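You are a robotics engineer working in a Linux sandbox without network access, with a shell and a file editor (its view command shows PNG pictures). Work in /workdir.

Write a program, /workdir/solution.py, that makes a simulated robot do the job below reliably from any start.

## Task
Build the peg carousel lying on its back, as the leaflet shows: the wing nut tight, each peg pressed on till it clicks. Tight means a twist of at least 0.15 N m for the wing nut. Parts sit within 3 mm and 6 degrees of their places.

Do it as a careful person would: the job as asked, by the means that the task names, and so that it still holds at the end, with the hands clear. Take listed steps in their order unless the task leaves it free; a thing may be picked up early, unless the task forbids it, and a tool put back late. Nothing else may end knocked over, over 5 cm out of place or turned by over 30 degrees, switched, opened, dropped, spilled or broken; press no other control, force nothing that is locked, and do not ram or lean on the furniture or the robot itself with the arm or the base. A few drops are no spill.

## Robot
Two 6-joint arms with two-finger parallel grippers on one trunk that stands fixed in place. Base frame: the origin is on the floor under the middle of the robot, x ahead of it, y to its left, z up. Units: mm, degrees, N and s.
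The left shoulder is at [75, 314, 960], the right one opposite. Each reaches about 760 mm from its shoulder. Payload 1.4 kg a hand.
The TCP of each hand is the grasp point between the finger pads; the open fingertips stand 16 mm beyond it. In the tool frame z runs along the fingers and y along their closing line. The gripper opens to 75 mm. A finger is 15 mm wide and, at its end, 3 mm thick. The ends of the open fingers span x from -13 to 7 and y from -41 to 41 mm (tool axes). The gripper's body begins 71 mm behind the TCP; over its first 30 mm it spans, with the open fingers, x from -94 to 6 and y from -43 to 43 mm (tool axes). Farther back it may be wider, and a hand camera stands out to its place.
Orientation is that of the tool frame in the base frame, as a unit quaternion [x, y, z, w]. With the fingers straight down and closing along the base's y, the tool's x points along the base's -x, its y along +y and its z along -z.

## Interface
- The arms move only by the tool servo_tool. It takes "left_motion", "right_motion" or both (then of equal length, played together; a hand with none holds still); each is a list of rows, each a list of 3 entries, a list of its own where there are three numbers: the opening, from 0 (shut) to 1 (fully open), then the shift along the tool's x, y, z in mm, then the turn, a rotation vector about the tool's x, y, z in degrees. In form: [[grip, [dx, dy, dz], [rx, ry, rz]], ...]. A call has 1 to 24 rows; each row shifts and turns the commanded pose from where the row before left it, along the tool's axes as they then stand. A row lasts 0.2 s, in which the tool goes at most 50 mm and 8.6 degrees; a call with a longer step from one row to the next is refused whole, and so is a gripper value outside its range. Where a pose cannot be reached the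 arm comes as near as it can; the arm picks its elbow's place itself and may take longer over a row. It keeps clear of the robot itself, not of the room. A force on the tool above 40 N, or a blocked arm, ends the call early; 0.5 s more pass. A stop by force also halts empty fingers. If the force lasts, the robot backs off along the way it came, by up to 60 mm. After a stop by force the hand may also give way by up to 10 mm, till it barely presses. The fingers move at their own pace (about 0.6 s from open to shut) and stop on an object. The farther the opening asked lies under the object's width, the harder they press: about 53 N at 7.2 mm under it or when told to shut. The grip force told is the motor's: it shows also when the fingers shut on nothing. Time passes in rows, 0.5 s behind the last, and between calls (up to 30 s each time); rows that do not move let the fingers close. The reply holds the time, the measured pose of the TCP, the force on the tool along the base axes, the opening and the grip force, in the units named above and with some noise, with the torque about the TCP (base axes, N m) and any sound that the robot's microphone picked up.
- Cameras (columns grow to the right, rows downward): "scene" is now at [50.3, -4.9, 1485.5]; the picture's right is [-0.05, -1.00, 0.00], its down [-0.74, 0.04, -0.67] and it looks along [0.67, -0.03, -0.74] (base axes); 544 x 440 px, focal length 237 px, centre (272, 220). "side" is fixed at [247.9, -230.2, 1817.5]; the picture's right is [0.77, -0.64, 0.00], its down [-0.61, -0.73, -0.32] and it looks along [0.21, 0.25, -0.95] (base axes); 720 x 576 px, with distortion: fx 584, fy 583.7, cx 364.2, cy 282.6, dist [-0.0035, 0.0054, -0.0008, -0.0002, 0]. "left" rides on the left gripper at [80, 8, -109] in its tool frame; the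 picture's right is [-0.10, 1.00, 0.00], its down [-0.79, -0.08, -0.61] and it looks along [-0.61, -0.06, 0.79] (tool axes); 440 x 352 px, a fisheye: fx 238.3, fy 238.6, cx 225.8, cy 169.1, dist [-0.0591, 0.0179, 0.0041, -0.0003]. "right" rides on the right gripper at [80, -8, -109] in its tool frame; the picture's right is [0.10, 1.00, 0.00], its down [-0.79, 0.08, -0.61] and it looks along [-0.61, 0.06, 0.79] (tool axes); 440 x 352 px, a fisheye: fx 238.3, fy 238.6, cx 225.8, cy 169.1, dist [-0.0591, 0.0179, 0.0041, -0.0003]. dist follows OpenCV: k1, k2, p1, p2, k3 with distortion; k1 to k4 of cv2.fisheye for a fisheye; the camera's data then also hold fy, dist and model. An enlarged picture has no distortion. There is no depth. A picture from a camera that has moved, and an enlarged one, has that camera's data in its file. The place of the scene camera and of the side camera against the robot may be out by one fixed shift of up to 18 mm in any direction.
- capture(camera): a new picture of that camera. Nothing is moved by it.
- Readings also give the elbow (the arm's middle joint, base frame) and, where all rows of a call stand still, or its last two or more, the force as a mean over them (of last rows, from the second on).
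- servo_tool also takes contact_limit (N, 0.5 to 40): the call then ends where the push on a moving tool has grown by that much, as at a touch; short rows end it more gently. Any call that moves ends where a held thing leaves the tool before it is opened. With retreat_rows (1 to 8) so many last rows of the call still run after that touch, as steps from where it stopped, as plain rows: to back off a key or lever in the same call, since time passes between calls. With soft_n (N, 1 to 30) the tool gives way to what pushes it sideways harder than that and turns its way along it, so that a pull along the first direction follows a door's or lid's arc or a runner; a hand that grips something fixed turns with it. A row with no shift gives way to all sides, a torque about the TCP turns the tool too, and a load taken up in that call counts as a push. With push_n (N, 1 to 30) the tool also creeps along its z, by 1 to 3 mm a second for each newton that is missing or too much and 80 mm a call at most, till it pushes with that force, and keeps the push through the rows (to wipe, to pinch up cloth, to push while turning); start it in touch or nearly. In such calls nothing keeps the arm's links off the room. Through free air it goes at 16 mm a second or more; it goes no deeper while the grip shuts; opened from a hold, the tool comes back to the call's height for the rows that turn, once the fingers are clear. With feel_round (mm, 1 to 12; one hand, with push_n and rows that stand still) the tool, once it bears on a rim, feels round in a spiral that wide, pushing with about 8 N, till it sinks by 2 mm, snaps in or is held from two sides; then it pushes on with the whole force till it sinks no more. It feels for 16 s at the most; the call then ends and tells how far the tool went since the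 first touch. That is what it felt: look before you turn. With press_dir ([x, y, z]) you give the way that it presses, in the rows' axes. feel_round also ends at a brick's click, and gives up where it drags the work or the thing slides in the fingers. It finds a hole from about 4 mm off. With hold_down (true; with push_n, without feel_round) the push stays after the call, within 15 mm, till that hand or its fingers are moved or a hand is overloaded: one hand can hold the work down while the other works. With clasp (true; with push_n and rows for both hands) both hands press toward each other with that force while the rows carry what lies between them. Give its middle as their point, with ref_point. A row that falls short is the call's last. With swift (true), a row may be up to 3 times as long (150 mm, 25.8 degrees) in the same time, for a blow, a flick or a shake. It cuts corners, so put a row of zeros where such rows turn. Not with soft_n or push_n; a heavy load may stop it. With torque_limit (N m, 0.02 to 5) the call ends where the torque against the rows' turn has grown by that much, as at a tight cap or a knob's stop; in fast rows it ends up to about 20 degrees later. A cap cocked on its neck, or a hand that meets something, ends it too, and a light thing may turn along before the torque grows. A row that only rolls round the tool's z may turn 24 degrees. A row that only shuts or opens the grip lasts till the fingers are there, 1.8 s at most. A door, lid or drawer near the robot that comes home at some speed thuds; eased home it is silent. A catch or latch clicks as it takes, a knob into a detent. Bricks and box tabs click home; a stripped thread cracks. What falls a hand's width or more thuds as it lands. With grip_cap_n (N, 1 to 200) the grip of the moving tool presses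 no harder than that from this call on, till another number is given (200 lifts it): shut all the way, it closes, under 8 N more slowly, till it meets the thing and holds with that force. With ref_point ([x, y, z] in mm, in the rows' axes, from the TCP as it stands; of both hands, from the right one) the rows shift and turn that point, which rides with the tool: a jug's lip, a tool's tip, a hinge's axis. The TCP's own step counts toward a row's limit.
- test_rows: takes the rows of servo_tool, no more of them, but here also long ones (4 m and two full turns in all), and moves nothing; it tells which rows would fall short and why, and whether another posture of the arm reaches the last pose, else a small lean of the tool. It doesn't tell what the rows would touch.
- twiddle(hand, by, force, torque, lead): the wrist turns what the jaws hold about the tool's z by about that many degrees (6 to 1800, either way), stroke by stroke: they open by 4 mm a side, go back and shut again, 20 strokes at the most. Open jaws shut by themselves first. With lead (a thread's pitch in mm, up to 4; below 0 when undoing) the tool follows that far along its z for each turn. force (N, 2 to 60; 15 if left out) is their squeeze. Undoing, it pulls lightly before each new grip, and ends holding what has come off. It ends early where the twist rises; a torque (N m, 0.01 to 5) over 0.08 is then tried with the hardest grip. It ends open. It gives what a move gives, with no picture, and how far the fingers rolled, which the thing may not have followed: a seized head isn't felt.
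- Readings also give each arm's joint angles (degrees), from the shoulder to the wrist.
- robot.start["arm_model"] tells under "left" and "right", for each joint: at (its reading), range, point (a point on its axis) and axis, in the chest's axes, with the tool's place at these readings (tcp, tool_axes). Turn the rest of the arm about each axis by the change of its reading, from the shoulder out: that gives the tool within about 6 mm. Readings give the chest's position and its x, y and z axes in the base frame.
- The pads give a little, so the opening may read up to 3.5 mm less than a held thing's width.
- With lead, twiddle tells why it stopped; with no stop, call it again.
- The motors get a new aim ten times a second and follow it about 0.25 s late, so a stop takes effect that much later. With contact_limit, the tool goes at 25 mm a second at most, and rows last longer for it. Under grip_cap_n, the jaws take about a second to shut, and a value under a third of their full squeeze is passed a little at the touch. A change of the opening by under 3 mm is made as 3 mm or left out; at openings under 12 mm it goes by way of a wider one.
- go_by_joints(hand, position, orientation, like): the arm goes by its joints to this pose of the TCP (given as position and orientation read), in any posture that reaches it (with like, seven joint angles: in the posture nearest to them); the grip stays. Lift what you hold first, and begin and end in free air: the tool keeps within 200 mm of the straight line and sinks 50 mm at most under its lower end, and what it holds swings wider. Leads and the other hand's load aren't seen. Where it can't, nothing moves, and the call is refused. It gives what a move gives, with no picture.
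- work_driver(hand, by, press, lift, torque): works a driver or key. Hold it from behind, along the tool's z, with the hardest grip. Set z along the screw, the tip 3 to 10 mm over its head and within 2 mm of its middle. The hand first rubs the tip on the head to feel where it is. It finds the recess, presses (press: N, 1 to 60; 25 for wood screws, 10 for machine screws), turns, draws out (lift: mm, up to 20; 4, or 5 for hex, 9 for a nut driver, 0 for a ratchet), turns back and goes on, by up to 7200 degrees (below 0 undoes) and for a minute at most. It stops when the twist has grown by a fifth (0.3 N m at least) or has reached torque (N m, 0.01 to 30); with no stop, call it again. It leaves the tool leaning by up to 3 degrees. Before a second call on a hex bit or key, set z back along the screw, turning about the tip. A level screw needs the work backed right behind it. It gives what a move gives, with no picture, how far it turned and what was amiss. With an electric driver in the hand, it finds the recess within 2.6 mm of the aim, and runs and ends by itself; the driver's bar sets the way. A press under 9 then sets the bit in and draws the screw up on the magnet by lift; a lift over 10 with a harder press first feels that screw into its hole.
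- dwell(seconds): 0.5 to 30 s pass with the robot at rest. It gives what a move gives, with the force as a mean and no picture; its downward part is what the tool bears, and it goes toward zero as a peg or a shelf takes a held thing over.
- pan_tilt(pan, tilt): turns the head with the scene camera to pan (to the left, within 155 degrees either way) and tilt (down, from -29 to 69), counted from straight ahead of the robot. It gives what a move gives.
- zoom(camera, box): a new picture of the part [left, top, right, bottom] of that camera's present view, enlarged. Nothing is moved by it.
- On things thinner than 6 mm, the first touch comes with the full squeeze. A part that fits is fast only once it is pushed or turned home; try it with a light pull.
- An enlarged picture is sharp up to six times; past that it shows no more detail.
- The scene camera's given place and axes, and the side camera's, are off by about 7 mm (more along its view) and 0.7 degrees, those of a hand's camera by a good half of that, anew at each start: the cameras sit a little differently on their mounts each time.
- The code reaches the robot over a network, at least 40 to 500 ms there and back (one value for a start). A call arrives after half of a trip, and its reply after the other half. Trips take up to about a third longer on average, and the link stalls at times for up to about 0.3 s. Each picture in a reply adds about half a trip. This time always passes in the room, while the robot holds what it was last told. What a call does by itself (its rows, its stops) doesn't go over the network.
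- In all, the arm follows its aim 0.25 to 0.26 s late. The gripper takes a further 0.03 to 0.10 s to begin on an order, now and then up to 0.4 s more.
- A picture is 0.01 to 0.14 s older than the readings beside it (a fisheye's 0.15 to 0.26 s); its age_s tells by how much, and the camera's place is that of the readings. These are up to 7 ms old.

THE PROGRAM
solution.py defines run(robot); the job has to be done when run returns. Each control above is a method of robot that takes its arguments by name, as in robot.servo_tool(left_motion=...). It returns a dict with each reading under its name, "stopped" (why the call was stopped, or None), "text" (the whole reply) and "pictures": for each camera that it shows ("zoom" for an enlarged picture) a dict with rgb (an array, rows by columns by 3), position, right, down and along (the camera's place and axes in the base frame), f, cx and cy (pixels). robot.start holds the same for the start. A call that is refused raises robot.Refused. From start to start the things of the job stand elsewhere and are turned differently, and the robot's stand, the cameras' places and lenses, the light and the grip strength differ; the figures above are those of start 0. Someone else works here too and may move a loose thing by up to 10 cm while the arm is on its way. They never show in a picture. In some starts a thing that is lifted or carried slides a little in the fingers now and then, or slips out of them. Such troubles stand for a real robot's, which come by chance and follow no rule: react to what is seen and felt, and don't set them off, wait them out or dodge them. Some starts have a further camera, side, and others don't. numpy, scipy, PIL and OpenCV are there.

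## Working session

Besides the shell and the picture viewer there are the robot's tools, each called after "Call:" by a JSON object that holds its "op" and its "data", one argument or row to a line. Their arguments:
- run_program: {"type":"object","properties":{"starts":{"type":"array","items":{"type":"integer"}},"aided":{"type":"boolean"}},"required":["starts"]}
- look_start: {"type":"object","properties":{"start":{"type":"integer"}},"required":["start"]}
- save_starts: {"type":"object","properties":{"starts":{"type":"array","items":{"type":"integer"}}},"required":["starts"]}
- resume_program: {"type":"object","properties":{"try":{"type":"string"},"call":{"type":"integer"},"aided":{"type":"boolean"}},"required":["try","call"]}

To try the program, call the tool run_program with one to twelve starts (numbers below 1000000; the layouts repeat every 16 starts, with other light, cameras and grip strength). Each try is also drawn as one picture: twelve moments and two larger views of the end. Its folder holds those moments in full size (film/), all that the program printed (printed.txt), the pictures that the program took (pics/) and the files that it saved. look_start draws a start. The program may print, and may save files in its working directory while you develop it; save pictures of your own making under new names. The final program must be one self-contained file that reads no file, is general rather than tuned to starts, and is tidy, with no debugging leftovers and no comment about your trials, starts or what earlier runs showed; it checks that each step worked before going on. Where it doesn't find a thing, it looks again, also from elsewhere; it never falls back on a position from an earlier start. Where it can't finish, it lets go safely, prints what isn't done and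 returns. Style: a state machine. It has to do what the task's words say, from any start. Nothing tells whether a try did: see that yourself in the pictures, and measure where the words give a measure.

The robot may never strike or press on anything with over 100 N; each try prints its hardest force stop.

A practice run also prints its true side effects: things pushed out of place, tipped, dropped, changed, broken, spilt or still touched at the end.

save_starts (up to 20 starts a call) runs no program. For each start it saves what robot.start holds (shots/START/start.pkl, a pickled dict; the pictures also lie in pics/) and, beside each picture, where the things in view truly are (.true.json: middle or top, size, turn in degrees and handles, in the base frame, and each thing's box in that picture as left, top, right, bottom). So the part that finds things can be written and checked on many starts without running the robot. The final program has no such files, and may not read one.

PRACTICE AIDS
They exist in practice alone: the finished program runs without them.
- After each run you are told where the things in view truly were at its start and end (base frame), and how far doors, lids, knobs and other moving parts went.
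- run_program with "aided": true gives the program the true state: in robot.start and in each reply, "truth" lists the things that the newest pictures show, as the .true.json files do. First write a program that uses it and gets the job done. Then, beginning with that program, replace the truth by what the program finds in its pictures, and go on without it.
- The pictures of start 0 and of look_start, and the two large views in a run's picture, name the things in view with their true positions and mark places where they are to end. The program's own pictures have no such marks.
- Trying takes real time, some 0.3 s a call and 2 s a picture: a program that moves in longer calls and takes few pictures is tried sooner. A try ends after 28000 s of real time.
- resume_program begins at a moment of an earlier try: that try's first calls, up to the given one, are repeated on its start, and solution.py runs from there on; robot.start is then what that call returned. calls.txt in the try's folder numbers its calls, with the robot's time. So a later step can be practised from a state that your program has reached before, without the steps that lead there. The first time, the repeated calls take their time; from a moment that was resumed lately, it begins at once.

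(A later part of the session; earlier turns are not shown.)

View /workdir/v/a.png

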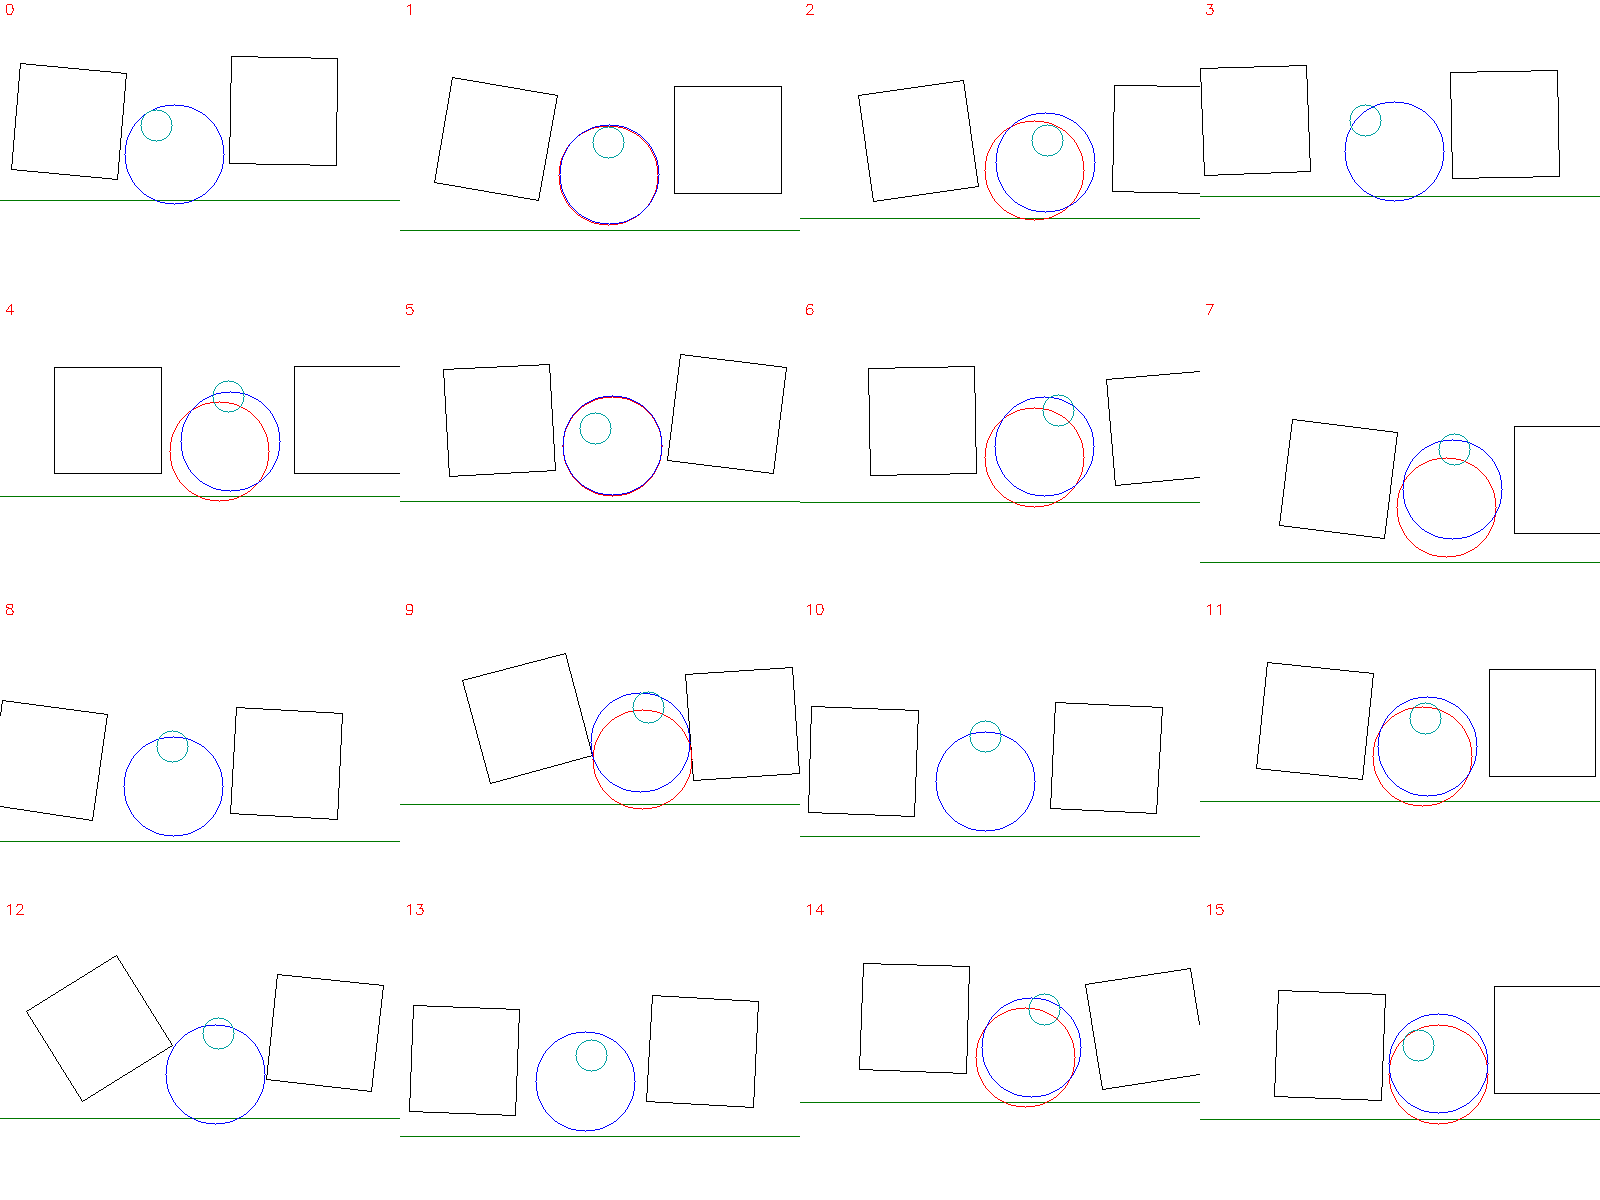

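```bash
cd /workdir && wc -l src/*.py && cat src/a_head.py src/b_shapes.py src/c_parts.py
```

```text
   98 src/a_head.py
  123 src/b_shapes.py
   76 src/c_parts.py
  226 src/d_view.py
   64 src/e_kin.py
  223 src/f_hand.py
  135 src/g_find.py
  225 src/h_plan.py
  106 src/i_table.py
  528 src/j_job.py
 1804 total
import itertools

import cv2
import numpy as np
from scipy import ndimage
from scipy.spatial import ConvexHull, KDTree
from scipy.spatial.transform import Rotation

# ---------------------------------------------------------------------------------------------
# Poses (4 x 4 matrices; mm and degrees)
# ---------------------------------------------------------------------------------------------
UP = np.array([0.0, 0.0, 1.0])


def unit(v):
    v = np.asarray(v, float)
    return v / (np.linalg.norm(v, axis=-1, keepdims=True) + 1e-12)


def wrap(angle, period=360.0):
    return (angle + period / 2) % period - period / 2


def rot(vector):
    return Rotation.from_rotvec(vector, degrees=True).as_matrix()


def about(axis, angle):
    c, s = np.cos(np.radians(angle)), np.sin(np.radians(angle))
    i, j = (axis + 1) % 3, (axis + 2) % 3
    R = np.eye(3)
    R[i, i], R[i, j], R[j, i], R[j, j] = c, -s, s, c
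    return R


def rotvec(matrix):
    return Rotation.from_matrix(matrix[:3, :3]).as_rotvec(degrees=True)


def pose(place=(0, 0, 0), turn=None):
    T = np.eye(4)
    T[:3, 3] = place
    if turn is not None:
        T[:3, :3] = turn
    return T


def flat(x, y, z, yaw):
    return pose((x, y, z), about(2, yaw))


def inv(T):
    return pose(-T[:3, :3].T @ T[:3, 3], T[:3, :3].T)


def apply(T, points):
    return np.asarray(points, float) @ T[:3, :3].T + T[:3, 3]


def shifted(T, by):
    return pose(T[:3, 3] + by, T[:3, :3])


def blend(A, B, share):
    return shifted(A @ pose(turn=rot(share * rotvec(inv(A) @ B))), share * (B[:3, 3] - A[:3, 3]))


def apart(A, B):
    """The level distance between two poses."""
    return np.linalg.norm(A[:2, 3] - B[:2, 3])


def yaw_of(T):
    return np.degrees(np.arctan2(T[1, 0], T[0, 0]))


def upright(T, z):
    return flat(T[0, 3], T[1, 3], z, yaw_of(T))


def angle_between(a, b):
    return np.degrees(np.arccos(np.clip(unit(a) @ unit(b), -1, 1)))


def turn_onto(a, b):
    """The shortest rotation that takes direction a to direction b."""
    return rot(unit(np.cross(a, b)) * angle_between(a, b))


def heading(yaw):
    return np.array([np.cos(np.radians(yaw)), np.sin(np.radians(yaw)), 0.0])


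def tool_turn(yaw, pitch=0.0, roll=0.0):
    """Fingers down, the camera looking toward `yaw`; a pitch leans the fingertips that way too."""
    return about(2, yaw) @ about(1, 180 - pitch) @ about(0, roll)


# ---------------------------------------------------------------------------------------------
# Shapes: each part is a set of convex solids, with points sampled along their edges
# ---------------------------------------------------------------------------------------------
NOTHING, TEAL, PINK, YELLOW, WHITE, STEEL, BLACK, HIDDEN = range(8)
CHROMA = {TEAL: (-1.0, 0.55, 0.45), PINK: (0.85, -1.0, 0.15), YELLOW: (0.55, 0.45, -1.0)}


class Solid:
    """A convex body: its face planes, and edge points with the normals of the faces that meet."""

    def __init__(self, corners, colour, spacing=1.2):
        corners = np.asarray(corners, float)
        hull = ConvexHull(corners)
        self.colour = colour
        self.corners = corners[hull.vertices]
        self.planes = hull.equations[np.unique(hull.equations.round(3) + 0.0, axis=0,
                                               return_index=True)[1]]
        self.middle = (corners.max(0) + corners.min(0)) / 2
        self.radius = np.linalg.norm(corners - self.middle, axis=1).max()
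        edges = []
        for face, (triangle, others) in enumerate(zip(hull.simplices, hull.neighbors)):
            for k, other in enumerate(others):
                n1, n2 = hull.equations[face, :3], hull.equations[other, :3]
                if other < face or n1 @ n2 > 0.9995:
                    continue
                a, b = corners[np.delete(triangle, k)]
                count = max(1, int(np.linalg.norm(b - a) / spacing))
                for share in (np.arange(count) + 0.5) / count:
                    edges.append([a + share * (b - a), unit(b - a), n1, n2])
        self.edges = np.array(edges)


def ring(radius, z, at=(0, 0), sides=24):
    a = (np.arange(sides) + 0.5) * 2 * np.pi / sides
    radius = radius / np.cos(np.pi / sides) ** 0.8
    return np.c_[at[0] + radius * np.cos(a), at[1] + radius * np.sin(a), np.full(sides, z)]


def lathe(profile, colour, at=(0, 0), sides=24):
    return Solid(np.vstack([ring(r, z, at, sides) for r, z in profile]), colour)


def slab(outline, half, colour, spacing=1.2):
    """An outline in the x-z plane, drawn out to both sides along y."""
    return Solid([(x, y, z) for x, z in outline for y in (-half, half)], colour, spacing)


def rod(a, b, radius, colour):
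    a, b = np.array(a, float), np.array(b, float)
    end = ring(radius, 0, sides=20) @ turn_onto(UP, b - a).T
    return Solid(np.vstack([a + end, b + end]), colour, 2.0)


def rim(radius, z, slope=0.0):
    """The round edge of a hole in a light top face; its wall faces up by `slope`."""
    out = np.array([heading(a) for a in np.arange(28) * 360 / 28])
    return np.stack([out * radius + z * UP, np.cross(UP, out), np.tile(UP, (28, 1)), unit(slope * UP - out)], axis=1)


class Shape:
    def __init__(self, solids, rims=(), mute=()):
        """Solids listed in `mute` hide what is behind them, but their own edges are not used."""
        self.solids = list(solids) + list(mute)
        self.colour = solids[0].colour
        self.edges = np.vstack([s.edges for s in solids] + list(rims))
        self.is_rim = np.arange(len(self.edges)) >= sum(len(s.edges) for s in solids)
        self.corners = np.vstack([s.corners for s in solids])
        self.middle = (self.corners.max(0) + self.corners.min(0)) / 2
        self.box = np.array(list(itertools.product(*zip(self.corners.min(0), self.corners.max(0)))))
        self.outline = self.edges[np.linspace(0, len(self.edges) - 1, 70).astype(int), 0]

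    def around(self, T, margin):
        """Points that span the posed shape and a margin round it."""
        points = apply(T, self.corners[::len(self.corners) // 150 + 1])
        return (points[:, None] + margin * np.vstack([np.eye(3), -np.eye(3)]) * (1, 1, 0.5)).reshape(-1, 3)

    def distance(self, A, B):
        return np.linalg.norm(apply(A, self.box) - apply(B, self.box), axis=1).mean()

    def cast(self, origin, rays):
        """Distance, face normal and colour where each ray first meets the shape."""
        depth = np.full(len(rays), np.inf)
        normal = np.zeros((len(rays), 3))
        colour = np.zeros(len(rays), int)
        for solid in self.solids:
            to = solid.middle - origin
            near = np.flatnonzero(to @ to - (rays @ to) ** 2 < solid.radius ** 2)
            if not len(near):
                continue
            slope = rays[near] @ solid.planes[:, :3].T
            slope[np.abs(slope) < 1e-9] = 1e-9
            t = -(solid.planes[:, :3] @ origin + solid.planes[:, 3] + 0.02) / slope
            entries = np.where(slope < 0, t, -np.inf)
            enter = entries.max(1)
            hit = (enter < np.where(slope > 0, t, np.inf).min(1)) & (0 < enter) & (enter < depth[near])
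            depth[near[hit]] = enter[hit]
            normal[near[hit]] = solid.planes[entries[hit].argmax(1), :3]
            colour[near[hit]] = solid.colour
        return depth, normal, colour


def cast_all(things, origin, rays):
    """Like Shape.cast, for a list of (shape, pose) pairs."""
    depth = np.full(len(rays), np.inf)
    normal = np.zeros((len(rays), 3))
    colour = np.zeros(len(rays), int)
    for shape, T in things:
        d, n, c = shape.cast(apply(inv(T), origin), rays @ T[:3, :3])
        nearer = d < depth
        depth[nearer], normal[nearer], colour[nearer] = d[nearer], n[nearer] @ T[:3, :3].T, c[nearer]
    return depth, normal, colour


class Loaded(Shape):
    """A shape with other things riding on it, which hide parts of it."""

    def __init__(self, shape, riders):
        vars(self).update(vars(shape), bare=shape, things=[(shape, pose())] + list(riders))

    def cast(self, origin, rays):
        return cast_all(self.things, origin, rays)


# ---------------------------------------------------------------------------------------------
# The parts of the kit, each with its origin at the bottom of its bore or stud, and the fingers
# ---------------------------------------------------------------------------------------------
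TABLE_Z, TRAY_Z = 740.0, 744.0
PIN_RADIUS, PIN_TOP, CENTRE_STUD_TOP = 21.0, 15.8, 43.9
ARM_LENGTH, ARM_STUD, ARM_UNDERSIDE, ARM_TOP, ARM_STUD_TOP = 105.0, 96.0, 4.1, 17.4, 28.0
DISC_TOP, NUT_TOP, PEG_TOP = 10.0, 22.0, 74.0
HOOK_YAW = 30.0
HOOK_WIRE = np.array([(x, 0, 3) for x in range(46, 73, 2)] + [(92, 0, 3) + 20 * heading(a) for a in range(-180, 50, 6)])
SLOT_ORDER = (60, 0, 300, 240, 180, 120)


def hub_shape():
    solids = [lathe([(40.9, 0), (40.9, 3.35)], TEAL, sides=72),
              lathe([(3.9, 3.35), (3.9, 42.6), (2.8, CENTRE_STUD_TOP)], TEAL)]
    wall = [(x, side * (x * np.tan(np.pi / 6) - gap / np.cos(np.pi / 6)), z)
            for z, inner, gap in ((3.35, 30.7, 7.57), (13.7, 30.7, 7.57), (PIN_TOP, 31.0, 8.97))
            for x in (inner, 38.15) for side in (-1, 1)]
    for yaw in SLOT_ORDER:
        solids.append(lathe([(3.35, 3.35), (3.35, 14.5), (2.2, PIN_TOP)], TEAL,
                            at=heading(yaw)[:2] * PIN_RADIUS))
        solids.append(Solid(apply(flat(0, 0, 0, yaw + 30), wall), TEAL))
    hook = heading(HOOK_YAW)
    return Shape(solids, mute=[rod(38 * hook + 3 * UP, 72 * hook + 3 * UP, 3.3, HIDDEN)])


def arm_shape():
    def block(x0, x1, z0, z1, half):
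        return slab([(x0, z0), (x1, z0), (x0, z1), (x1, z1)], half, WHITE)

    return Shape([block(2.7, ARM_LENGTH, ARM_UNDERSIDE, ARM_TOP, 6.92),
                  lathe([(7.5, ARM_UNDERSIDE), (7.5, ARM_TOP)], WHITE, sides=36),
                  block(22.4, 33.55, 0, ARM_UNDERSIDE, 5.95),
                  block(88.9, 104.3, 0, ARM_UNDERSIDE, 5.95)],
                 rims=[rim(3.82, ARM_TOP)],
                 mute=[lathe([(3.5, ARM_TOP), (3.5, 26.9), (2.3, ARM_STUD_TOP)], WHITE, at=(ARM_STUD, 0))])


def disc_shape():
    return Shape([lathe([(26.9, 0), (28, 1.3), (28, 8.6), (26.9, DISC_TOP)], YELLOW, sides=60)],
                 rims=[rim(6.0, DISC_TOP, 1.0)])


def nut_shape():
    wing = [(6.0, 0.6), (21.0, 9.8), (21.1, NUT_TOP), (13.0, NUT_TOP), (6.0, 11.9)]
    return Shape([lathe([(8.95, 0), (8.95, 11.5)], TEAL, sides=32)]
                 + [slab([(side * x, z) for x, z in wing], 2.53, TEAL) for side in (-1, 1)],
                 rims=[rim(4.4, 11.5)])


def peg_shape():
    leg = [(9.15, 13.35), (6.6, 13.35), (1.75, 41.5), (6.75, 41.5)]
    jaw = [(1.75, 41.5), (6.75, 41.5), (5.6, 67.9), (3.05, PEG_TOP), (0.05, 70.85), (0.05, 57.0)]
    solids = [lathe([(7.5, 0), (7.5, 12.5)], PINK, sides=32)]
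    solids += [slab([(side * x, z) for x, z in outline], 6.1, PINK)
               for outline in (leg, jaw) for side in (-1, 1)]
    return Shape(solids, mute=[rod((0, -6.4, 42), (0, 6.4, 42), 3.2, HIDDEN),
                               lathe([(7.4, 12), (7.4, 15), (6, 18)], HIDDEN)])


def finger_shape(side, colour, margin=0.0):
    """One finger in the tool frame, with its pad at y = 0."""
    sections = [(15.95 + margin, 6.4, -6.6, 0.0, 2.55), (-11.5, 7.2, -28.0, 0.4, 7.0),
                (-49.15, 6.9, -61.7, 3.0, 23.1), (-66.0, 6.8, -74.5, 3.0, 26.1)]
    return [Solid([(x, side * y, z) for z, front, back, inner, outer in pair
                   for x in (front + margin, back - margin) for y in (inner - margin, outer + margin)], colour)
            for pair in zip(sections, sections[1:])]


HUB, ARM, DISC, NUT, PEG = hub_shape(), arm_shape(), disc_shape(), nut_shape(), peg_shape()
FINGERS = {side: Shape(finger_shape(side, HIDDEN, 1.0)) for side in (-1, 1)}
PALM = Shape([slab([(8, -59), (8, -120), (-94, -120), (-94, -59)], 70, HIDDEN, spacing=50)])
OPEN_FINGERS = Shape([Solid(solid.corners + (0, side * 37.5, 0), BLACK)
                      for side in (-1, 1) for solid in finger_shape(side, BLACK)], mute=PALM.solids)
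```

```bash
cd /workdir && cat src/d_view.py src/e_kin.py src/f_hand.py
```

```text
# ---------------------------------------------------------------------------------------------
# Pictures, and fitting shapes to their edges
# ---------------------------------------------------------------------------------------------
WIDE, NARROW = (16, 8, 4, 3, 2.5), (6, 4, 3, 2.5)


class View:
    """A picture without distortion, with the pose of its camera."""

    def __init__(self, picture, camera=None):
        self.rgb = np.ascontiguousarray(picture["rgb"][..., :3], np.float32)
        self.f = picture["f"]
        self.centre = np.array([picture["cx"], picture["cy"]]) - 0.5
        axes = np.array([picture["right"], picture["down"], picture["along"]]).T
        given = pose(picture["position"], Rotation.from_matrix(axes).as_matrix())
        self.camera = given if camera is None else camera
        self.size = np.array(self.rgb.shape[1::-1])
        self.screens = []

    def project(self, points):
        local = apply(inv(self.camera), points)
        return self.f * local[..., :2] / np.maximum(local[..., 2:], 1e-3) + self.centre

    def rays(self, pixels):
        pixels = np.asarray(pixels, float)
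        local = np.concatenate([(pixels - self.centre) / self.f, np.ones(pixels.shape[:-1] + (1,))], -1)
        return unit(local) @ self.camera[:3, :3].T

    def at_height(self, pixels, z):
        rays, eye = self.rays(pixels), self.camera[:3, 3]
        return eye + rays * (z - eye[2]) / np.minimum(rays[..., 2:], -1e-3)

    def contains(self, pixels, margin=0):
        return np.all((pixels >= margin) & (pixels <= self.size - 1 - margin), axis=-1)

    def sample(self, pixels, image=None):
        pixels = np.asarray(pixels, np.float32)
        return cv2.remap(self.rgb if image is None else image, pixels[..., 0], pixels[..., 1],
                         cv2.INTER_LINEAR, borderMode=cv2.BORDER_REPLICATE)


def zoom_box(lens, local, least=40):
    """The square part of a camera's whole picture that holds these points (in the camera's axes)."""
    sideways = np.linalg.norm(local[:, :2], axis=1) + 1e-9
    angle = np.minimum(np.arctan2(sideways, local[:, 2]), 1.2)
    if lens.get("model") == "fisheye":
        bent = angle * np.polyval(np.r_[lens["dist"][::-1], 1], angle ** 2)
    else:
        bent = np.tan(angle)
    pixels = lens["f"] * local[:, :2] * (bent / sideways)[:, None] + (lens["cx"], lens["cy"])
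    size = np.array(lens["rgb"].shape[1::-1])
    low, high = np.clip(pixels.min(0), 0, size), np.clip(pixels.max(0), 0, size)
    half = np.minimum(max((high - low).max(), least) / 2, size / 2)
    middle = np.clip((low + high) / 2, half, size - half)
    return [float(v) for v in np.r_[middle - half, middle + half]]


class Edges:
    """The visible edge points of a posed shape, with the contrast to be expected across each."""

    def __init__(self, view, shape, T, others=(), coarse=False, most=700):
        outline_only = coarse and shape.colour in CHROMA
        eye = apply(inv(T), view.camera[:3, 3])
        point, along, n1, n2 = shape.edges.transpose(1, 0, 2)
        front1, front2 = ((unit(eye - point) * n).sum(1) > 0 for n in (n1, n2))
        sharp = (n1 * n2).sum(1) < 0.9
        keep = (front1 != front2) | (front1 & sharp & (not outline_only))
        keep &= view.contains(view.project(apply(T, point)), 4)
        index = np.flatnonzero(keep)
        index = index[np.linspace(0, len(index) - 1, min(len(index), 2 * most)).astype(int)]
        point, along, is_rim = point[index], along[index], shape.is_rim[index]
        world = apply(T, point)
        pixel = view.project(world)
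        tangent = view.project(apply(T, point + 0.1 * along)) - pixel
        across = unit(tangent)[:, ::-1] * (1, -1)
        distance = np.linalg.norm(world - view.camera[:3, 3], axis=1)
        things = [(shape, T)] + list(others) + view.screens
        steps = np.array([0, -1, 1, -3, 3])[:, None, None]
        hits = cast_all(things, view.camera[:3, 3], view.rays((pixel + steps * across).reshape(-1, 2)))
        depth, normal, colour = (a.reshape((5, len(index)) + a.shape[1:]) for a in hits)
        seen = (depth[0] > distance - 0.4) & np.all(depth[3:] > distance - 6, axis=0)
        seen &= ~np.any(colour == HIDDEN, axis=0)
        seen &= np.linalg.norm(tangent, axis=1) > 0.025 * view.f / distance
        own = colour[1:3] == shape.colour
        outline = own[0] != own[1]
        crease = own[0] & own[1] & ((normal[1] * normal[2]).sum(1) < 0.9)
        light = normal[1:3, :, 2]
        self.weights = np.zeros((len(index), 3))
        self.signed = np.ones(len(index), bool)
        inward = np.where(own[1], 1.0, -1.0)
        if shape.colour in CHROMA:
            self.weights[outline] = np.outer(inward, CHROMA[shape.colour])[outline]
        elif shape.colour == BLACK:
            self.weights[outline] = -inward[outline, None] / 3
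            crease[:] = False
        else:
            self.weights[outline] = inward[outline, None] / 3
            self.signed[outline] = np.where(own[1], light[1], light[0])[outline] > 0.6
        self.weights[crease] = np.where(light[1] > light[0], 1.0, -1.0)[crease, None] / 3
        self.signed[crease] = np.abs(light[1] - light[0])[crease] > 0.2
        to_top = view.project(apply(T, point - 0.1 * n2[index] * (1, 1, 0))) - pixel
        self.weights[is_rim] = np.sign((to_top * across).sum(1))[is_rim, None] / 3
        self.signed[is_rim] = True
        use = seen & (outline | ((crease | is_rim) & (not outline_only)))
        self.point, self.along = point[use], along[use]
        self.weights, self.signed = self.weights[use], self.signed[use]

    def locate(self, view, T):
        pixel = view.project(apply(T, self.point))
        tangent = unit(view.project(apply(T, self.point + 0.1 * self.along)) - pixel)
        return pixel, tangent, tangent[:, ::-1] * (1, -1)

    def search(self, view, T, reach):
        """Where the picture has its best fitting edge across each point, and how strong it is."""
        pixel, tangent, across = self.locate(view, T)
        step = 0.5 if reach < 8 else 1.0
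        offsets = np.arange(-reach - 3, reach + 3.01, step)
        line = pixel[:, None] + offsets[:, None] * across[:, None]
        rgb = sum(view.sample(line + k * tangent[:, None]) for k in (-1.3, 0, 1.3)) / 3
        slope = ndimage.gaussian_filter1d(np.einsum("nkc,nc->nk", rgb, self.weights),
                                          0.9 / step, axis=1, order=1) / step
        slope = np.where(self.signed[:, None], slope, np.abs(slope))
        contrast = slope / (ndimage.uniform_filter1d(rgb.mean(2), int(5 / step), axis=1) + 25)
        peak = (slope > np.roll(slope, 1, 1)) & (slope >= np.roll(slope, -1, 1)) & (np.abs(offsets) <= reach)
        merit = peak * np.sqrt(np.clip(contrast, 0, 0.1)) * np.exp(-(offsets / reach) ** 2)
        best = np.clip(merit.argmax(1), 1, len(offsets) - 2)
        rows = np.arange(len(best))
        before, at, after = (slope[rows, best + k] for k in (-1, 0, 1))
        fine = np.clip(0.5 * (before - after) / np.minimum(before - 2 * at + after, -1e-6), -1, 1)
        strength = np.where(merit[rows, best] > 0, np.clip((contrast[rows, best] - 0.006) / 0.03, 0, 1), 0)
        return pixel + (offsets[best] + fine * step)[:, None] * across, across, strength


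class Fit:
    """A fitted pose, with the number of edge points in view and the share that the picture has."""

    def __init__(self, T, count=0, share=0.0, spread=None):
        self.T, self.count, self.share = T, count, share
        self.spread = np.eye(6) * 1e4 if spread is None else spread

    def good(self, share=0.55, count=40):
        return self.share >= share and self.count >= count

    def merit(self):
        return self.share * self.count / (self.count + 20)


def fit_shape(view, shape, start, slack, others=(), reaches=WIDE):
    """Moves a shape from `start` till its edges lie on those of the picture.

    `slack` is how far it may stray: mm along, then degrees about, its own axes. A seventh unknown,
    `bleed`, is by how many pixels light areas spread into dark ones."""
    T = start.copy()
    stiffness = np.diag(np.r_[1 / np.square(slack), 4.0])
    for reach in reaches:
        edges = Edges(view, shape, T, others, reach > 6)
        if len(edges.point) < 12:
            return Fit(T)
        bright, bleed = edges.signed * np.sign(edges.weights.sum(1).round(3)), 0.0
        for _ in range(2):
            target, across, strength = edges.search(view, T, reach)
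            for narrowing in (1.0, 0.7, 0.5, 0.5):
                local = apply(inv(view.camera) @ T, edges.point)
                pixel = view.f * local[:, :2] / local[:, 2:] + view.centre
                miss = ((target - pixel) * across).sum(1) - bleed * bright
                pull = np.c_[across, -(across * local[:, :2]).sum(1) / local[:, 2]] * view.f / local[:, 2:]
                pull = pull @ view.camera[:3, :3].T @ T[:3, :3]
                J = np.c_[pull, np.radians(np.cross(edges.point, pull)), bright]
                weight = strength * np.clip(1 - (miss / (reach * narrowing * 1.3)) ** 2, 0, 1) ** 2
                weight = weight / (0.35 * reach) ** 2 * min(1.0, 150 / len(miss))
                off = inv(start) @ T
                H = J.T @ (J * weight[:, None]) + stiffness
                move = np.linalg.solve(H, J.T @ (weight * miss) - stiffness @ np.r_[off[:3, 3], rotvec(off), bleed])
                T, bleed = T @ pose(move[:3], rot(move[3:6])), bleed + move[6]
    found = (np.abs(miss) < 1.3) & (strength > 0.1)
    return Fit(T, len(found), found.mean(), np.linalg.inv(H)[:6, :6])


def search_shape(view, shape, guess, radius, turns=(0,), rises=(0,), others=(), keep=3):
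    """The likeliest poses of a shape that is shifted sideways from `guess` and turned about the vertical."""
    middle = apply(guess, shape.middle)
    scale = view.f / np.linalg.norm(middle - view.camera[:3, 3])
    blur = max(1.5 * scale, 1.2)
    smooth = cv2.GaussianBlur(view.rgb, (0, 0), blur)
    tone = smooth @ np.float32(CHROMA.get(shape.colour, (1 / 3, 1 / 3, 1 / 3)))
    slope = np.dstack(np.gradient(tone)[::-1]) * blur / (smooth.mean(2, keepdims=True) + 25)
    slope = np.float32(slope / (np.linalg.norm(slope, axis=2, keepdims=True) + 0.03))
    slope[[0, -1]] = slope[:, [0, -1]] = 0
    steps = np.arange(-radius, radius + 0.1, 2.0)
    grid = np.array([(x, y, 0) for x in steps for y in steps if np.hypot(x, y) <= radius + 0.1])
    found = []
    for turn, rise in itertools.product(turns, rises):
        T = pose(middle + rise * UP, rot(turn * UP)) @ pose(-middle) @ guess
        edges = Edges(view, shape, T, others, coarse=True, most=130)
        if len(edges.point) < 10:
            continue
        across = edges.locate(view, T)[2]
        sign = np.sign(edges.weights @ CHROMA.get(shape.colour, (1, 1, 1)))
        pixels = view.project(apply(T, edges.point) + grid[:, None])
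        response = (view.sample(pixels, slope) * across).sum(2) * sign
        score = np.where(edges.signed, response, 0.7 * np.abs(response)).sum(1) / (len(sign) + 10)
        for _ in range(keep):
            best = score.argmax()
            found.append((score[best], shifted(T, grid[best])))
            score[np.linalg.norm(grid - grid[best], axis=1) < 8] = -1
    chosen = []
    for score, T in sorted(found, key=lambda item: -item[0]):
        if len(chosen) < keep and all(shape.distance(T, other) > 6 for other in chosen):
            chosen.append(T)
    return chosen


def find_shape(view, shape, guess, radius, others=(), turns=(0,), slack=(10, 10, 10, 4, 4, 8)):
    """The best fit of a shape that is thought to stand within a radius of `guess`."""
    best = fit_shape(view, shape, guess, slack, others) if radius < 10 else Fit(guess)
    if best.good(0.7):
        return best
    starts = search_shape(view, shape, guess, max(radius, 4), turns, (-8, 0, 8) if radius > 20 else (0,), others)
    first, second = (WIDE, NARROW) if radius >= 10 else (NARROW, WIDE)
    for enough, reaches, turn in ((0.8, first, 0), (0.6, second, 0), (0.6, NARROW, -7), (0.6, NARROW, 7)):
        for start in starts if turn == 0 else [best.T @ flat(0, 0, 0, turn)]:
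            if not best.good(enough):
                best = max(best, fit_shape(view, shape, start, slack, others, reaches), key=Fit.merit)
    return best


# ---------------------------------------------------------------------------------------------
# Kinematics. Joints: swing, shoulder, elbow, wrist pitch, wrist yaw, roll
# ---------------------------------------------------------------------------------------------
SHOULDER_Z, SHOULDER_OUT, UPPER_ARM, FOREARM, WRIST_LINK = 960.0, 20.0, 263.9, 252.3, 74.0
WRIST_TO_TCP = np.array([44.1, 0.0, 166.3])
JOINT_LOW = np.array([-140.0, -88.0, 9.0, -74.2, -88.0, -118.0])
JOINT_HIGH = np.array([140.0, 118.0, 161.0, 101.7, 88.0, 118.0])
WORKING_POSTURE = np.array([0.0, 47.5, 64.0, 68.5, 0.0, 0.0])


class Chain:
    """An arm whose joints read short by `zero`. At the working posture the TCP's place reads true even so."""

    def __init__(self, shoulder, zero=np.zeros(6)):
        self.base, self.zero = np.array([shoulder[0], shoulder[1], SHOULDER_Z]), zero
        self.base = self.base + (self.forward(WORKING_POSTURE - zero) - self.forward(WORKING_POSTURE))[:3, 3]

    def forward(self, q):
        q = q + self.zero
        a = np.radians(np.cumsum(q[1:4]))
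        links = np.array([UPPER_ARM, FOREARM, WRIST_LINK])
        swing = about(2, q[0])
        R = swing @ about(1, q[1:4].sum()) @ about(0, q[4]) @ about(2, q[5])
        wrist = self.base + swing @ (SHOULDER_OUT + links @ np.sin(a), 0, links @ np.cos(a))
        return pose(wrist + R @ WRIST_TO_TCP, R)

    def inverse(self, T):
        """The joint angles for a pose; the elbow comes out negative where it is out of reach."""
        x, y, z = T[:3, 3] - T[:3, :3] @ WRIST_TO_TCP - self.base
        swing = np.degrees(np.arctan2(y, x))
        R = about(2, -swing) @ T[:3, :3]
        pitch = np.arctan2(R[0, 2], R[2, 2]) % (2 * np.pi)
        out = np.hypot(x, y) - SHOULDER_OUT - WRIST_LINK * np.sin(pitch)
        up = z - WRIST_LINK * np.cos(pitch)
        cosine = (out ** 2 + up ** 2 - UPPER_ARM ** 2 - FOREARM ** 2) / (2 * UPPER_ARM * FOREARM)
        elbow = np.arccos(max(cosine, -1)) if cosine <= 1 else -np.arccosh(cosine)
        shoulder = np.arctan2(out, up) - np.arctan2(FOREARM * np.sin(elbow), UPPER_ARM + FOREARM * np.cos(elbow))
        return np.r_[swing, np.degrees([shoulder, elbow, pitch - shoulder - elbow,
                                        np.arcsin(np.clip(-R[1, 2], -1, 1)), np.arctan2(R[1, 0], R[1, 1])])] - self.zero

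    def levers(self, q, point):
        """For a degree of each joint: how a point of the tool shifts, and how the tool turns."""
        T = self.forward(q)
        moved = [self.forward(q + 0.1 * step) for step in np.eye(6)]
        return np.array([np.r_[apply(M, point) - apply(T, point), rotvec(M @ inv(T))] for M in moved]).T / 0.1

    def margin(self, T, joints=slice(None)):
        """How many degrees the tightest joint has to spare at this pose."""
        q = self.inverse(T)
        return np.minimum(q - JOINT_LOW, JOINT_HIGH - q)[joints].min()

    def within_reach(self, T, margin=8.0):
        """The pose itself, or else the same place with the fingers leaning outward as far as needed."""
        outward = unit((T[:3, 3] - self.base) * (1, 1, 0))
        options = [pose(T[:3, 3], rot(np.cross(outward, UP) * lean) @ T[:3, :3]) for lean in range(0, 70, 3)]
        return max(options, key=lambda option: min(self.margin(option, slice(1, 4)), margin))


def limited(q):
    """Joint angles within their ranges; an arm stretched too far draws in without sinking."""
    bend = max(0.0, JOINT_LOW[2] + 1 - q[2]) * np.array([0, -0.49, 1, -0.51, 0, 0])
    return np.clip(q + bend, JOINT_LOW + 1, JOINT_HIGH - 1)


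# ---------------------------------------------------------------------------------------------
# One arm with its gripper and camera. Its joints are soft, stick within a band round their
# aim, and read a few degrees off; `band` and `chain` hold what has been learned about that.
# ---------------------------------------------------------------------------------------------
FULL_OPENING = 75.0
FRICTION_BAND = np.array([0.3, 1.3, 0.8, 0.6, 0.7, 0.6])
STIFFNESS = np.radians([80.0, 80.0, 80.0, 10.0, 10.0, 10.0])
MOST_LAG = np.array([6.0, 22.0, 22.0, 30.0, 14.0, 9.0])
SHOULDER = np.eye(6)[1]
PARKED = np.array([55.0, 0.0, 100.0, 80.0, 0.0, 0.0])
ZERO_DOUBT = np.array([0.4, 1.2, 1.2, 3.0, 2.0, 1.2])
ZERO_DRIFT = np.array([0.0, 0.08, 0.08, 0.15, 0.15, 0.05])
LEVEL_NOISE = np.array([0.7, 0.4, 0.4])


class Trouble(Exception):
    """A step did not go as it should."""


class Hand:
    def __init__(self, robot, side):
        self.robot, self.side = robot, side
        self.chain = self.nominal = Chain(robot.start["arm_model"][side]["point"][0])
        self.lens = robot.start["pictures"][side]
        self.doubt = np.diag(ZERO_DOUBT ** 2)
        self.band = np.array([FRICTION_BAND, FRICTION_BAND])
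        self.clicked = False
        self.note(robot.start)
        self.aim = self.read
        self.levelled_at = self.joints
        self.opening = FULL_OPENING
        self.mount = inv(self.read) @ View(self.lens).camera
        self.mount_known = self.parked = False

    def note(self, reply):
        self.reply = reply  # dbg
        self.clicked |= any(sound in (reply.get("heard") or "") for sound in ("snap", "click"))
        self.read = pose(reply[self.side + "_position"],
                         Rotation.from_quat(reply[self.side + "_orientation"]).as_matrix())
        self.joints = self.nominal.inverse(self.read)
        self.width = reply[self.side + "_width"]
        self.force = np.array(reply.get(self.side + "_mean force", reply[self.side + "_force"]))
        self.twist = reply[self.side + "_torque"][2]
        self.angles = reply[self.side + "_joint angles"]
        return reply

    @property
    def tool(self):
        """The best estimate of where the tool truly is."""
        return self.chain.forward(self.joints)

    def send(self, targets):
        """Plays joint targets, one row each."""
        aims = [self.aim]
        for target in targets:
            last, aim = aims[-1], self.nominal.forward(limited(target))
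            count = int(row_share(last, aim) / 0.95) + 1
            aims += [blend(last, aim, share) for share in np.arange(1, count + 1) / count]
        self.parked = False
        for first in range(0, len(aims) - 1, 24):
            way = aims[first:first + 25]
            steps = [inv(a) @ b for a, b in zip(way, way[1:])]
            rows = [[self.opening / FULL_OPENING, s[:3, 3].tolist(), rotvec(s).tolist()] for s in steps]
            reply = self.note(self.robot.servo_tool(**{self.side + "_motion": rows}))
            self.aim = way[-1]
            log_call(self)  # dbg
            if reply["stopped"]:
                self.aim = self.read
                raise Trouble(reply["stopped"])
            if np.any(np.abs(self.nominal.inverse(self.aim) - self.joints) > MOST_LAG):
                self.aim = self.read
                self.reset_aim()
                raise Trouble("the arm does not follow its aim")

    def move(self, commands, pace=0.7, load=None):
        """Follows joint commands in short rows, aiming ahead of them by the friction and any load."""
        steps = [self.joints]
        for command in commands:
            for count in itertools.count(1):
                between = np.linspace(steps[-1], command, count + 1)
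                way = [self.chain.forward(q) for q in between]
                if all(row_share(a, b) < pace for a, b in zip(way, way[1:])):
                    break
            steps += list(between[1:])
        lead, targets = np.zeros(6), []
        for last, step in zip(steps, steps[1:]):
            lead = np.clip(lead + 4 * (step - last), -FRICTION_BAND, FRICTION_BAND)
            targets.append(step + lead + (self.give(step, *load) if load else 0))
        self.send(targets + [targets[-1], targets[-1] - lead])

    def nudge(self, step):
        """Turns joints by small angles with a pulse that just overcomes their friction."""
        start, which = self.joints, (np.int32(step > 0), np.arange(6))
        pulse = start + step + np.sign(step) * self.band[which]
        self.send([pulse, pulse, start + step])
        short = np.sign(step) * (start + step - self.joints)
        self.band[which] = np.clip(self.band[which] + 0.5 * short, 0.3 * FRICTION_BAND, 2.2 * FRICTION_BAND)

    def steer(self, goal, tolerance, point=(0, 0, 0)):
        """Brings a point of the tool close to its goal, the last bit with the wrist alone.

        What is left is an error in the direction in which the shoulder moves the point."""
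        for _ in range(14):
            error = self.chain.inverse(goal) - self.joints
            levers = self.chain.levers(self.joints, point)[:3]
            miss = apply(goal, point) - apply(self.tool, point)
            step = error * (np.abs(error) > (np.inf,) * 5 + (0.4 + tolerance / 2,))
            lower, step[3], step[4] = np.linalg.solve(levers[:, [1, 3, 4]], miss - levers @ step)
            lean = np.hypot((error - step)[1:4].sum() - lower, (error - step)[4])
            trace("  steer", miss, lower, lean, step[3:])  # dbg
            if lean > 0.8 + tolerance / 2 or abs(lower) > 0.22 + tolerance / 20:
                step = error * (np.abs(error) > (0.15, 0.15, 0.2, 0.3, 0.3, 0.4))
            elif np.linalg.norm(levers @ step) > tolerance or step[5]:
                step[3:5] *= np.linalg.norm(levers * step, axis=0)[3:5] > tolerance / 2
            else:
                break
            self.nudge(step)

    def relax(self):
        """Aims at where the joints are, so that the tool neither presses nor pulls."""
        self.send([self.joints])

    def give(self, joints, point, force):
        """How far the joints must be aimed past their places for a point of the tool to exert this force."""
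        return force @ self.chain.levers(joints, point)[:3] / np.radians(1000) / STIFFNESS

    def pressing(self, T, point, force):
        """The pose to aim at for a point of the tool to press down with this force."""
        joints = self.chain.inverse(T)
        return self.chain.forward(joints + self.give(joints, point, -force * UP))

    def grip(self, opening):
        self.opening = min(opening, FULL_OPENING)
        self.send([self.nominal.inverse(self.aim)] * 2)

    def line(self, *goals):
        """Joint commands for straight moves through these poses."""
        commands = []
        for start, goal in zip((self.tool,) + goals, goals):
            count = int(row_share(start, goal) / 0.6) + 1
            commands += [self.chain.inverse(blend(start, goal, share)) for share in np.arange(1, count + 1) / count]
        return commands

    def raised(self, T, height):
        return self.chain.within_reach(shifted(T, UP * max(0.0, height - T[2, 3])))

    def rise(self, height):
        """Joint commands that go straight up, the fingers leaning only as late as the reach demands."""
        start = self.tool
        return self.line(*(self.raised(start, z) for z in np.linspace(start[2, 3], max(height, start[2, 3]), 4)))

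    def route(self, goal, height):
        """Joint commands that go up to a height, across by the joints, and down to the goal."""
        commands = self.rise(height)
        down = [self.chain.inverse(self.raised(goal, z)) for z in np.linspace(max(height, goal[2, 3]), goal[2, 3], 4)]
        for q in np.linspace(commands[-1], down[0], int(np.abs(down[0] - commands[-1]).max() / 15) + 2)[1:]:
            commands.append(self.chain.inverse(self.raised(self.chain.forward(q), height)))
        return commands + down[1:]

    def reset_aim(self):
        """Makes the commanded pose known again, which drifts over many rows. For free air only."""
        place = self.read
        self.note(self.robot.go_by_joints(hand=self.side, position=place[:3, 3].tolist(),
                                          orientation=Rotation.from_matrix(place[:3, :3]).as_quat().tolist(),
                                          like=list(self.angles)))
        self.aim = place
        trace("reset", self.joints - self.nominal.inverse(place), self.reply["clock"])  # dbg

    def park(self, height):
        """Moves the hand out of the head's view, open unless it holds something."""
        if not self.parked:
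            self.opening = FULL_OPENING * bool(self.opening)
            self.move(self.route(self.chain.forward(PARKED * (np.sign(self.chain.base[1]), 1, 1, 1, 1, 1)), height))
            self.parked = True

    def look(self, points):
        """An enlarged picture that holds these points."""
        camera = self.tool @ self.mount
        reply = self.robot.zoom(camera=self.side, box=zoom_box(self.lens, apply(inv(camera), points)))
        view = View(reply["pictures"]["zoom"], camera)
        view.screens = [(PALM, self.tool)] + [(finger, self.tool @ pose((0, side * self.width / 2, 0)))
                                              for side, finger in FINGERS.items()]
        return view

    def find_fingers(self):
        """Corrects the camera's place on the hand by where its picture shows the open fingers."""
        view = self.look(apply(self.tool, [(6, y, z) for y in (-55, 55) for z in (30, -45)]))
        view.screens = []
        fit = fit_shape(view, OPEN_FINGERS, self.tool, (4, 4, 4, 0.3, 0.3, 0.3), reaches=(30, 20, 12, 8, 5, 3))
        if fit.good(0.6):
            self.mount, self.mount_known = inv(fit.T) @ view.camera, fit.share > 0.8
        trace("mount", self.mount[:3, 3], fit.share)  # dbg

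    def level_by(self, fit, z):
        """Learns the joints' zero errors from a fitted part that is known to stand upright at height z."""
        seen = inv(self.tool) @ fit.T

        def misfit(zero):
            T = Chain(self.nominal.base, zero).forward(self.joints) @ seen
            return np.r_[T[2, 3] - z, np.degrees(T[:2, 2])]

        R = fit.T[:3, :3]
        pick = np.zeros((3, 6))
        pick[0, :3], pick[1, 3:], pick[2, 3:] = R[2], R[1], -R[0]
        noise = 3 * pick @ fit.spread @ pick.T + np.diag(LEVEL_NOISE ** 2)
        moved = min(np.abs(self.joints - self.levelled_at).max() / 40, 1.0)
        self.doubt += np.diag(ZERO_DRIFT ** 2) * moved
        zero = self.chain.zero
        J = np.array([misfit(zero + step) - misfit(zero) for step in np.eye(6)]).T
        gain = self.doubt @ J.T @ np.linalg.inv(J @ self.doubt @ J.T + noise)
        self.chain = Chain(self.nominal.base, zero - gain @ misfit(zero))
        self.doubt = (np.eye(6) - gain @ J) @ self.doubt
        self.levelled_at = self.joints
        return self.tool @ seen


def row_share(a, b):
    """How much of the longest row of servo_tool the step from pose a to pose b takes."""
    step = inv(a) @ b
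    turn = np.degrees(np.arccos(np.clip((np.trace(step[:3, :3]) - 1) / 2, -1, 1)))
    return max(np.linalg.norm(step[:3, 3]) / 50, turn / 8.6)
```

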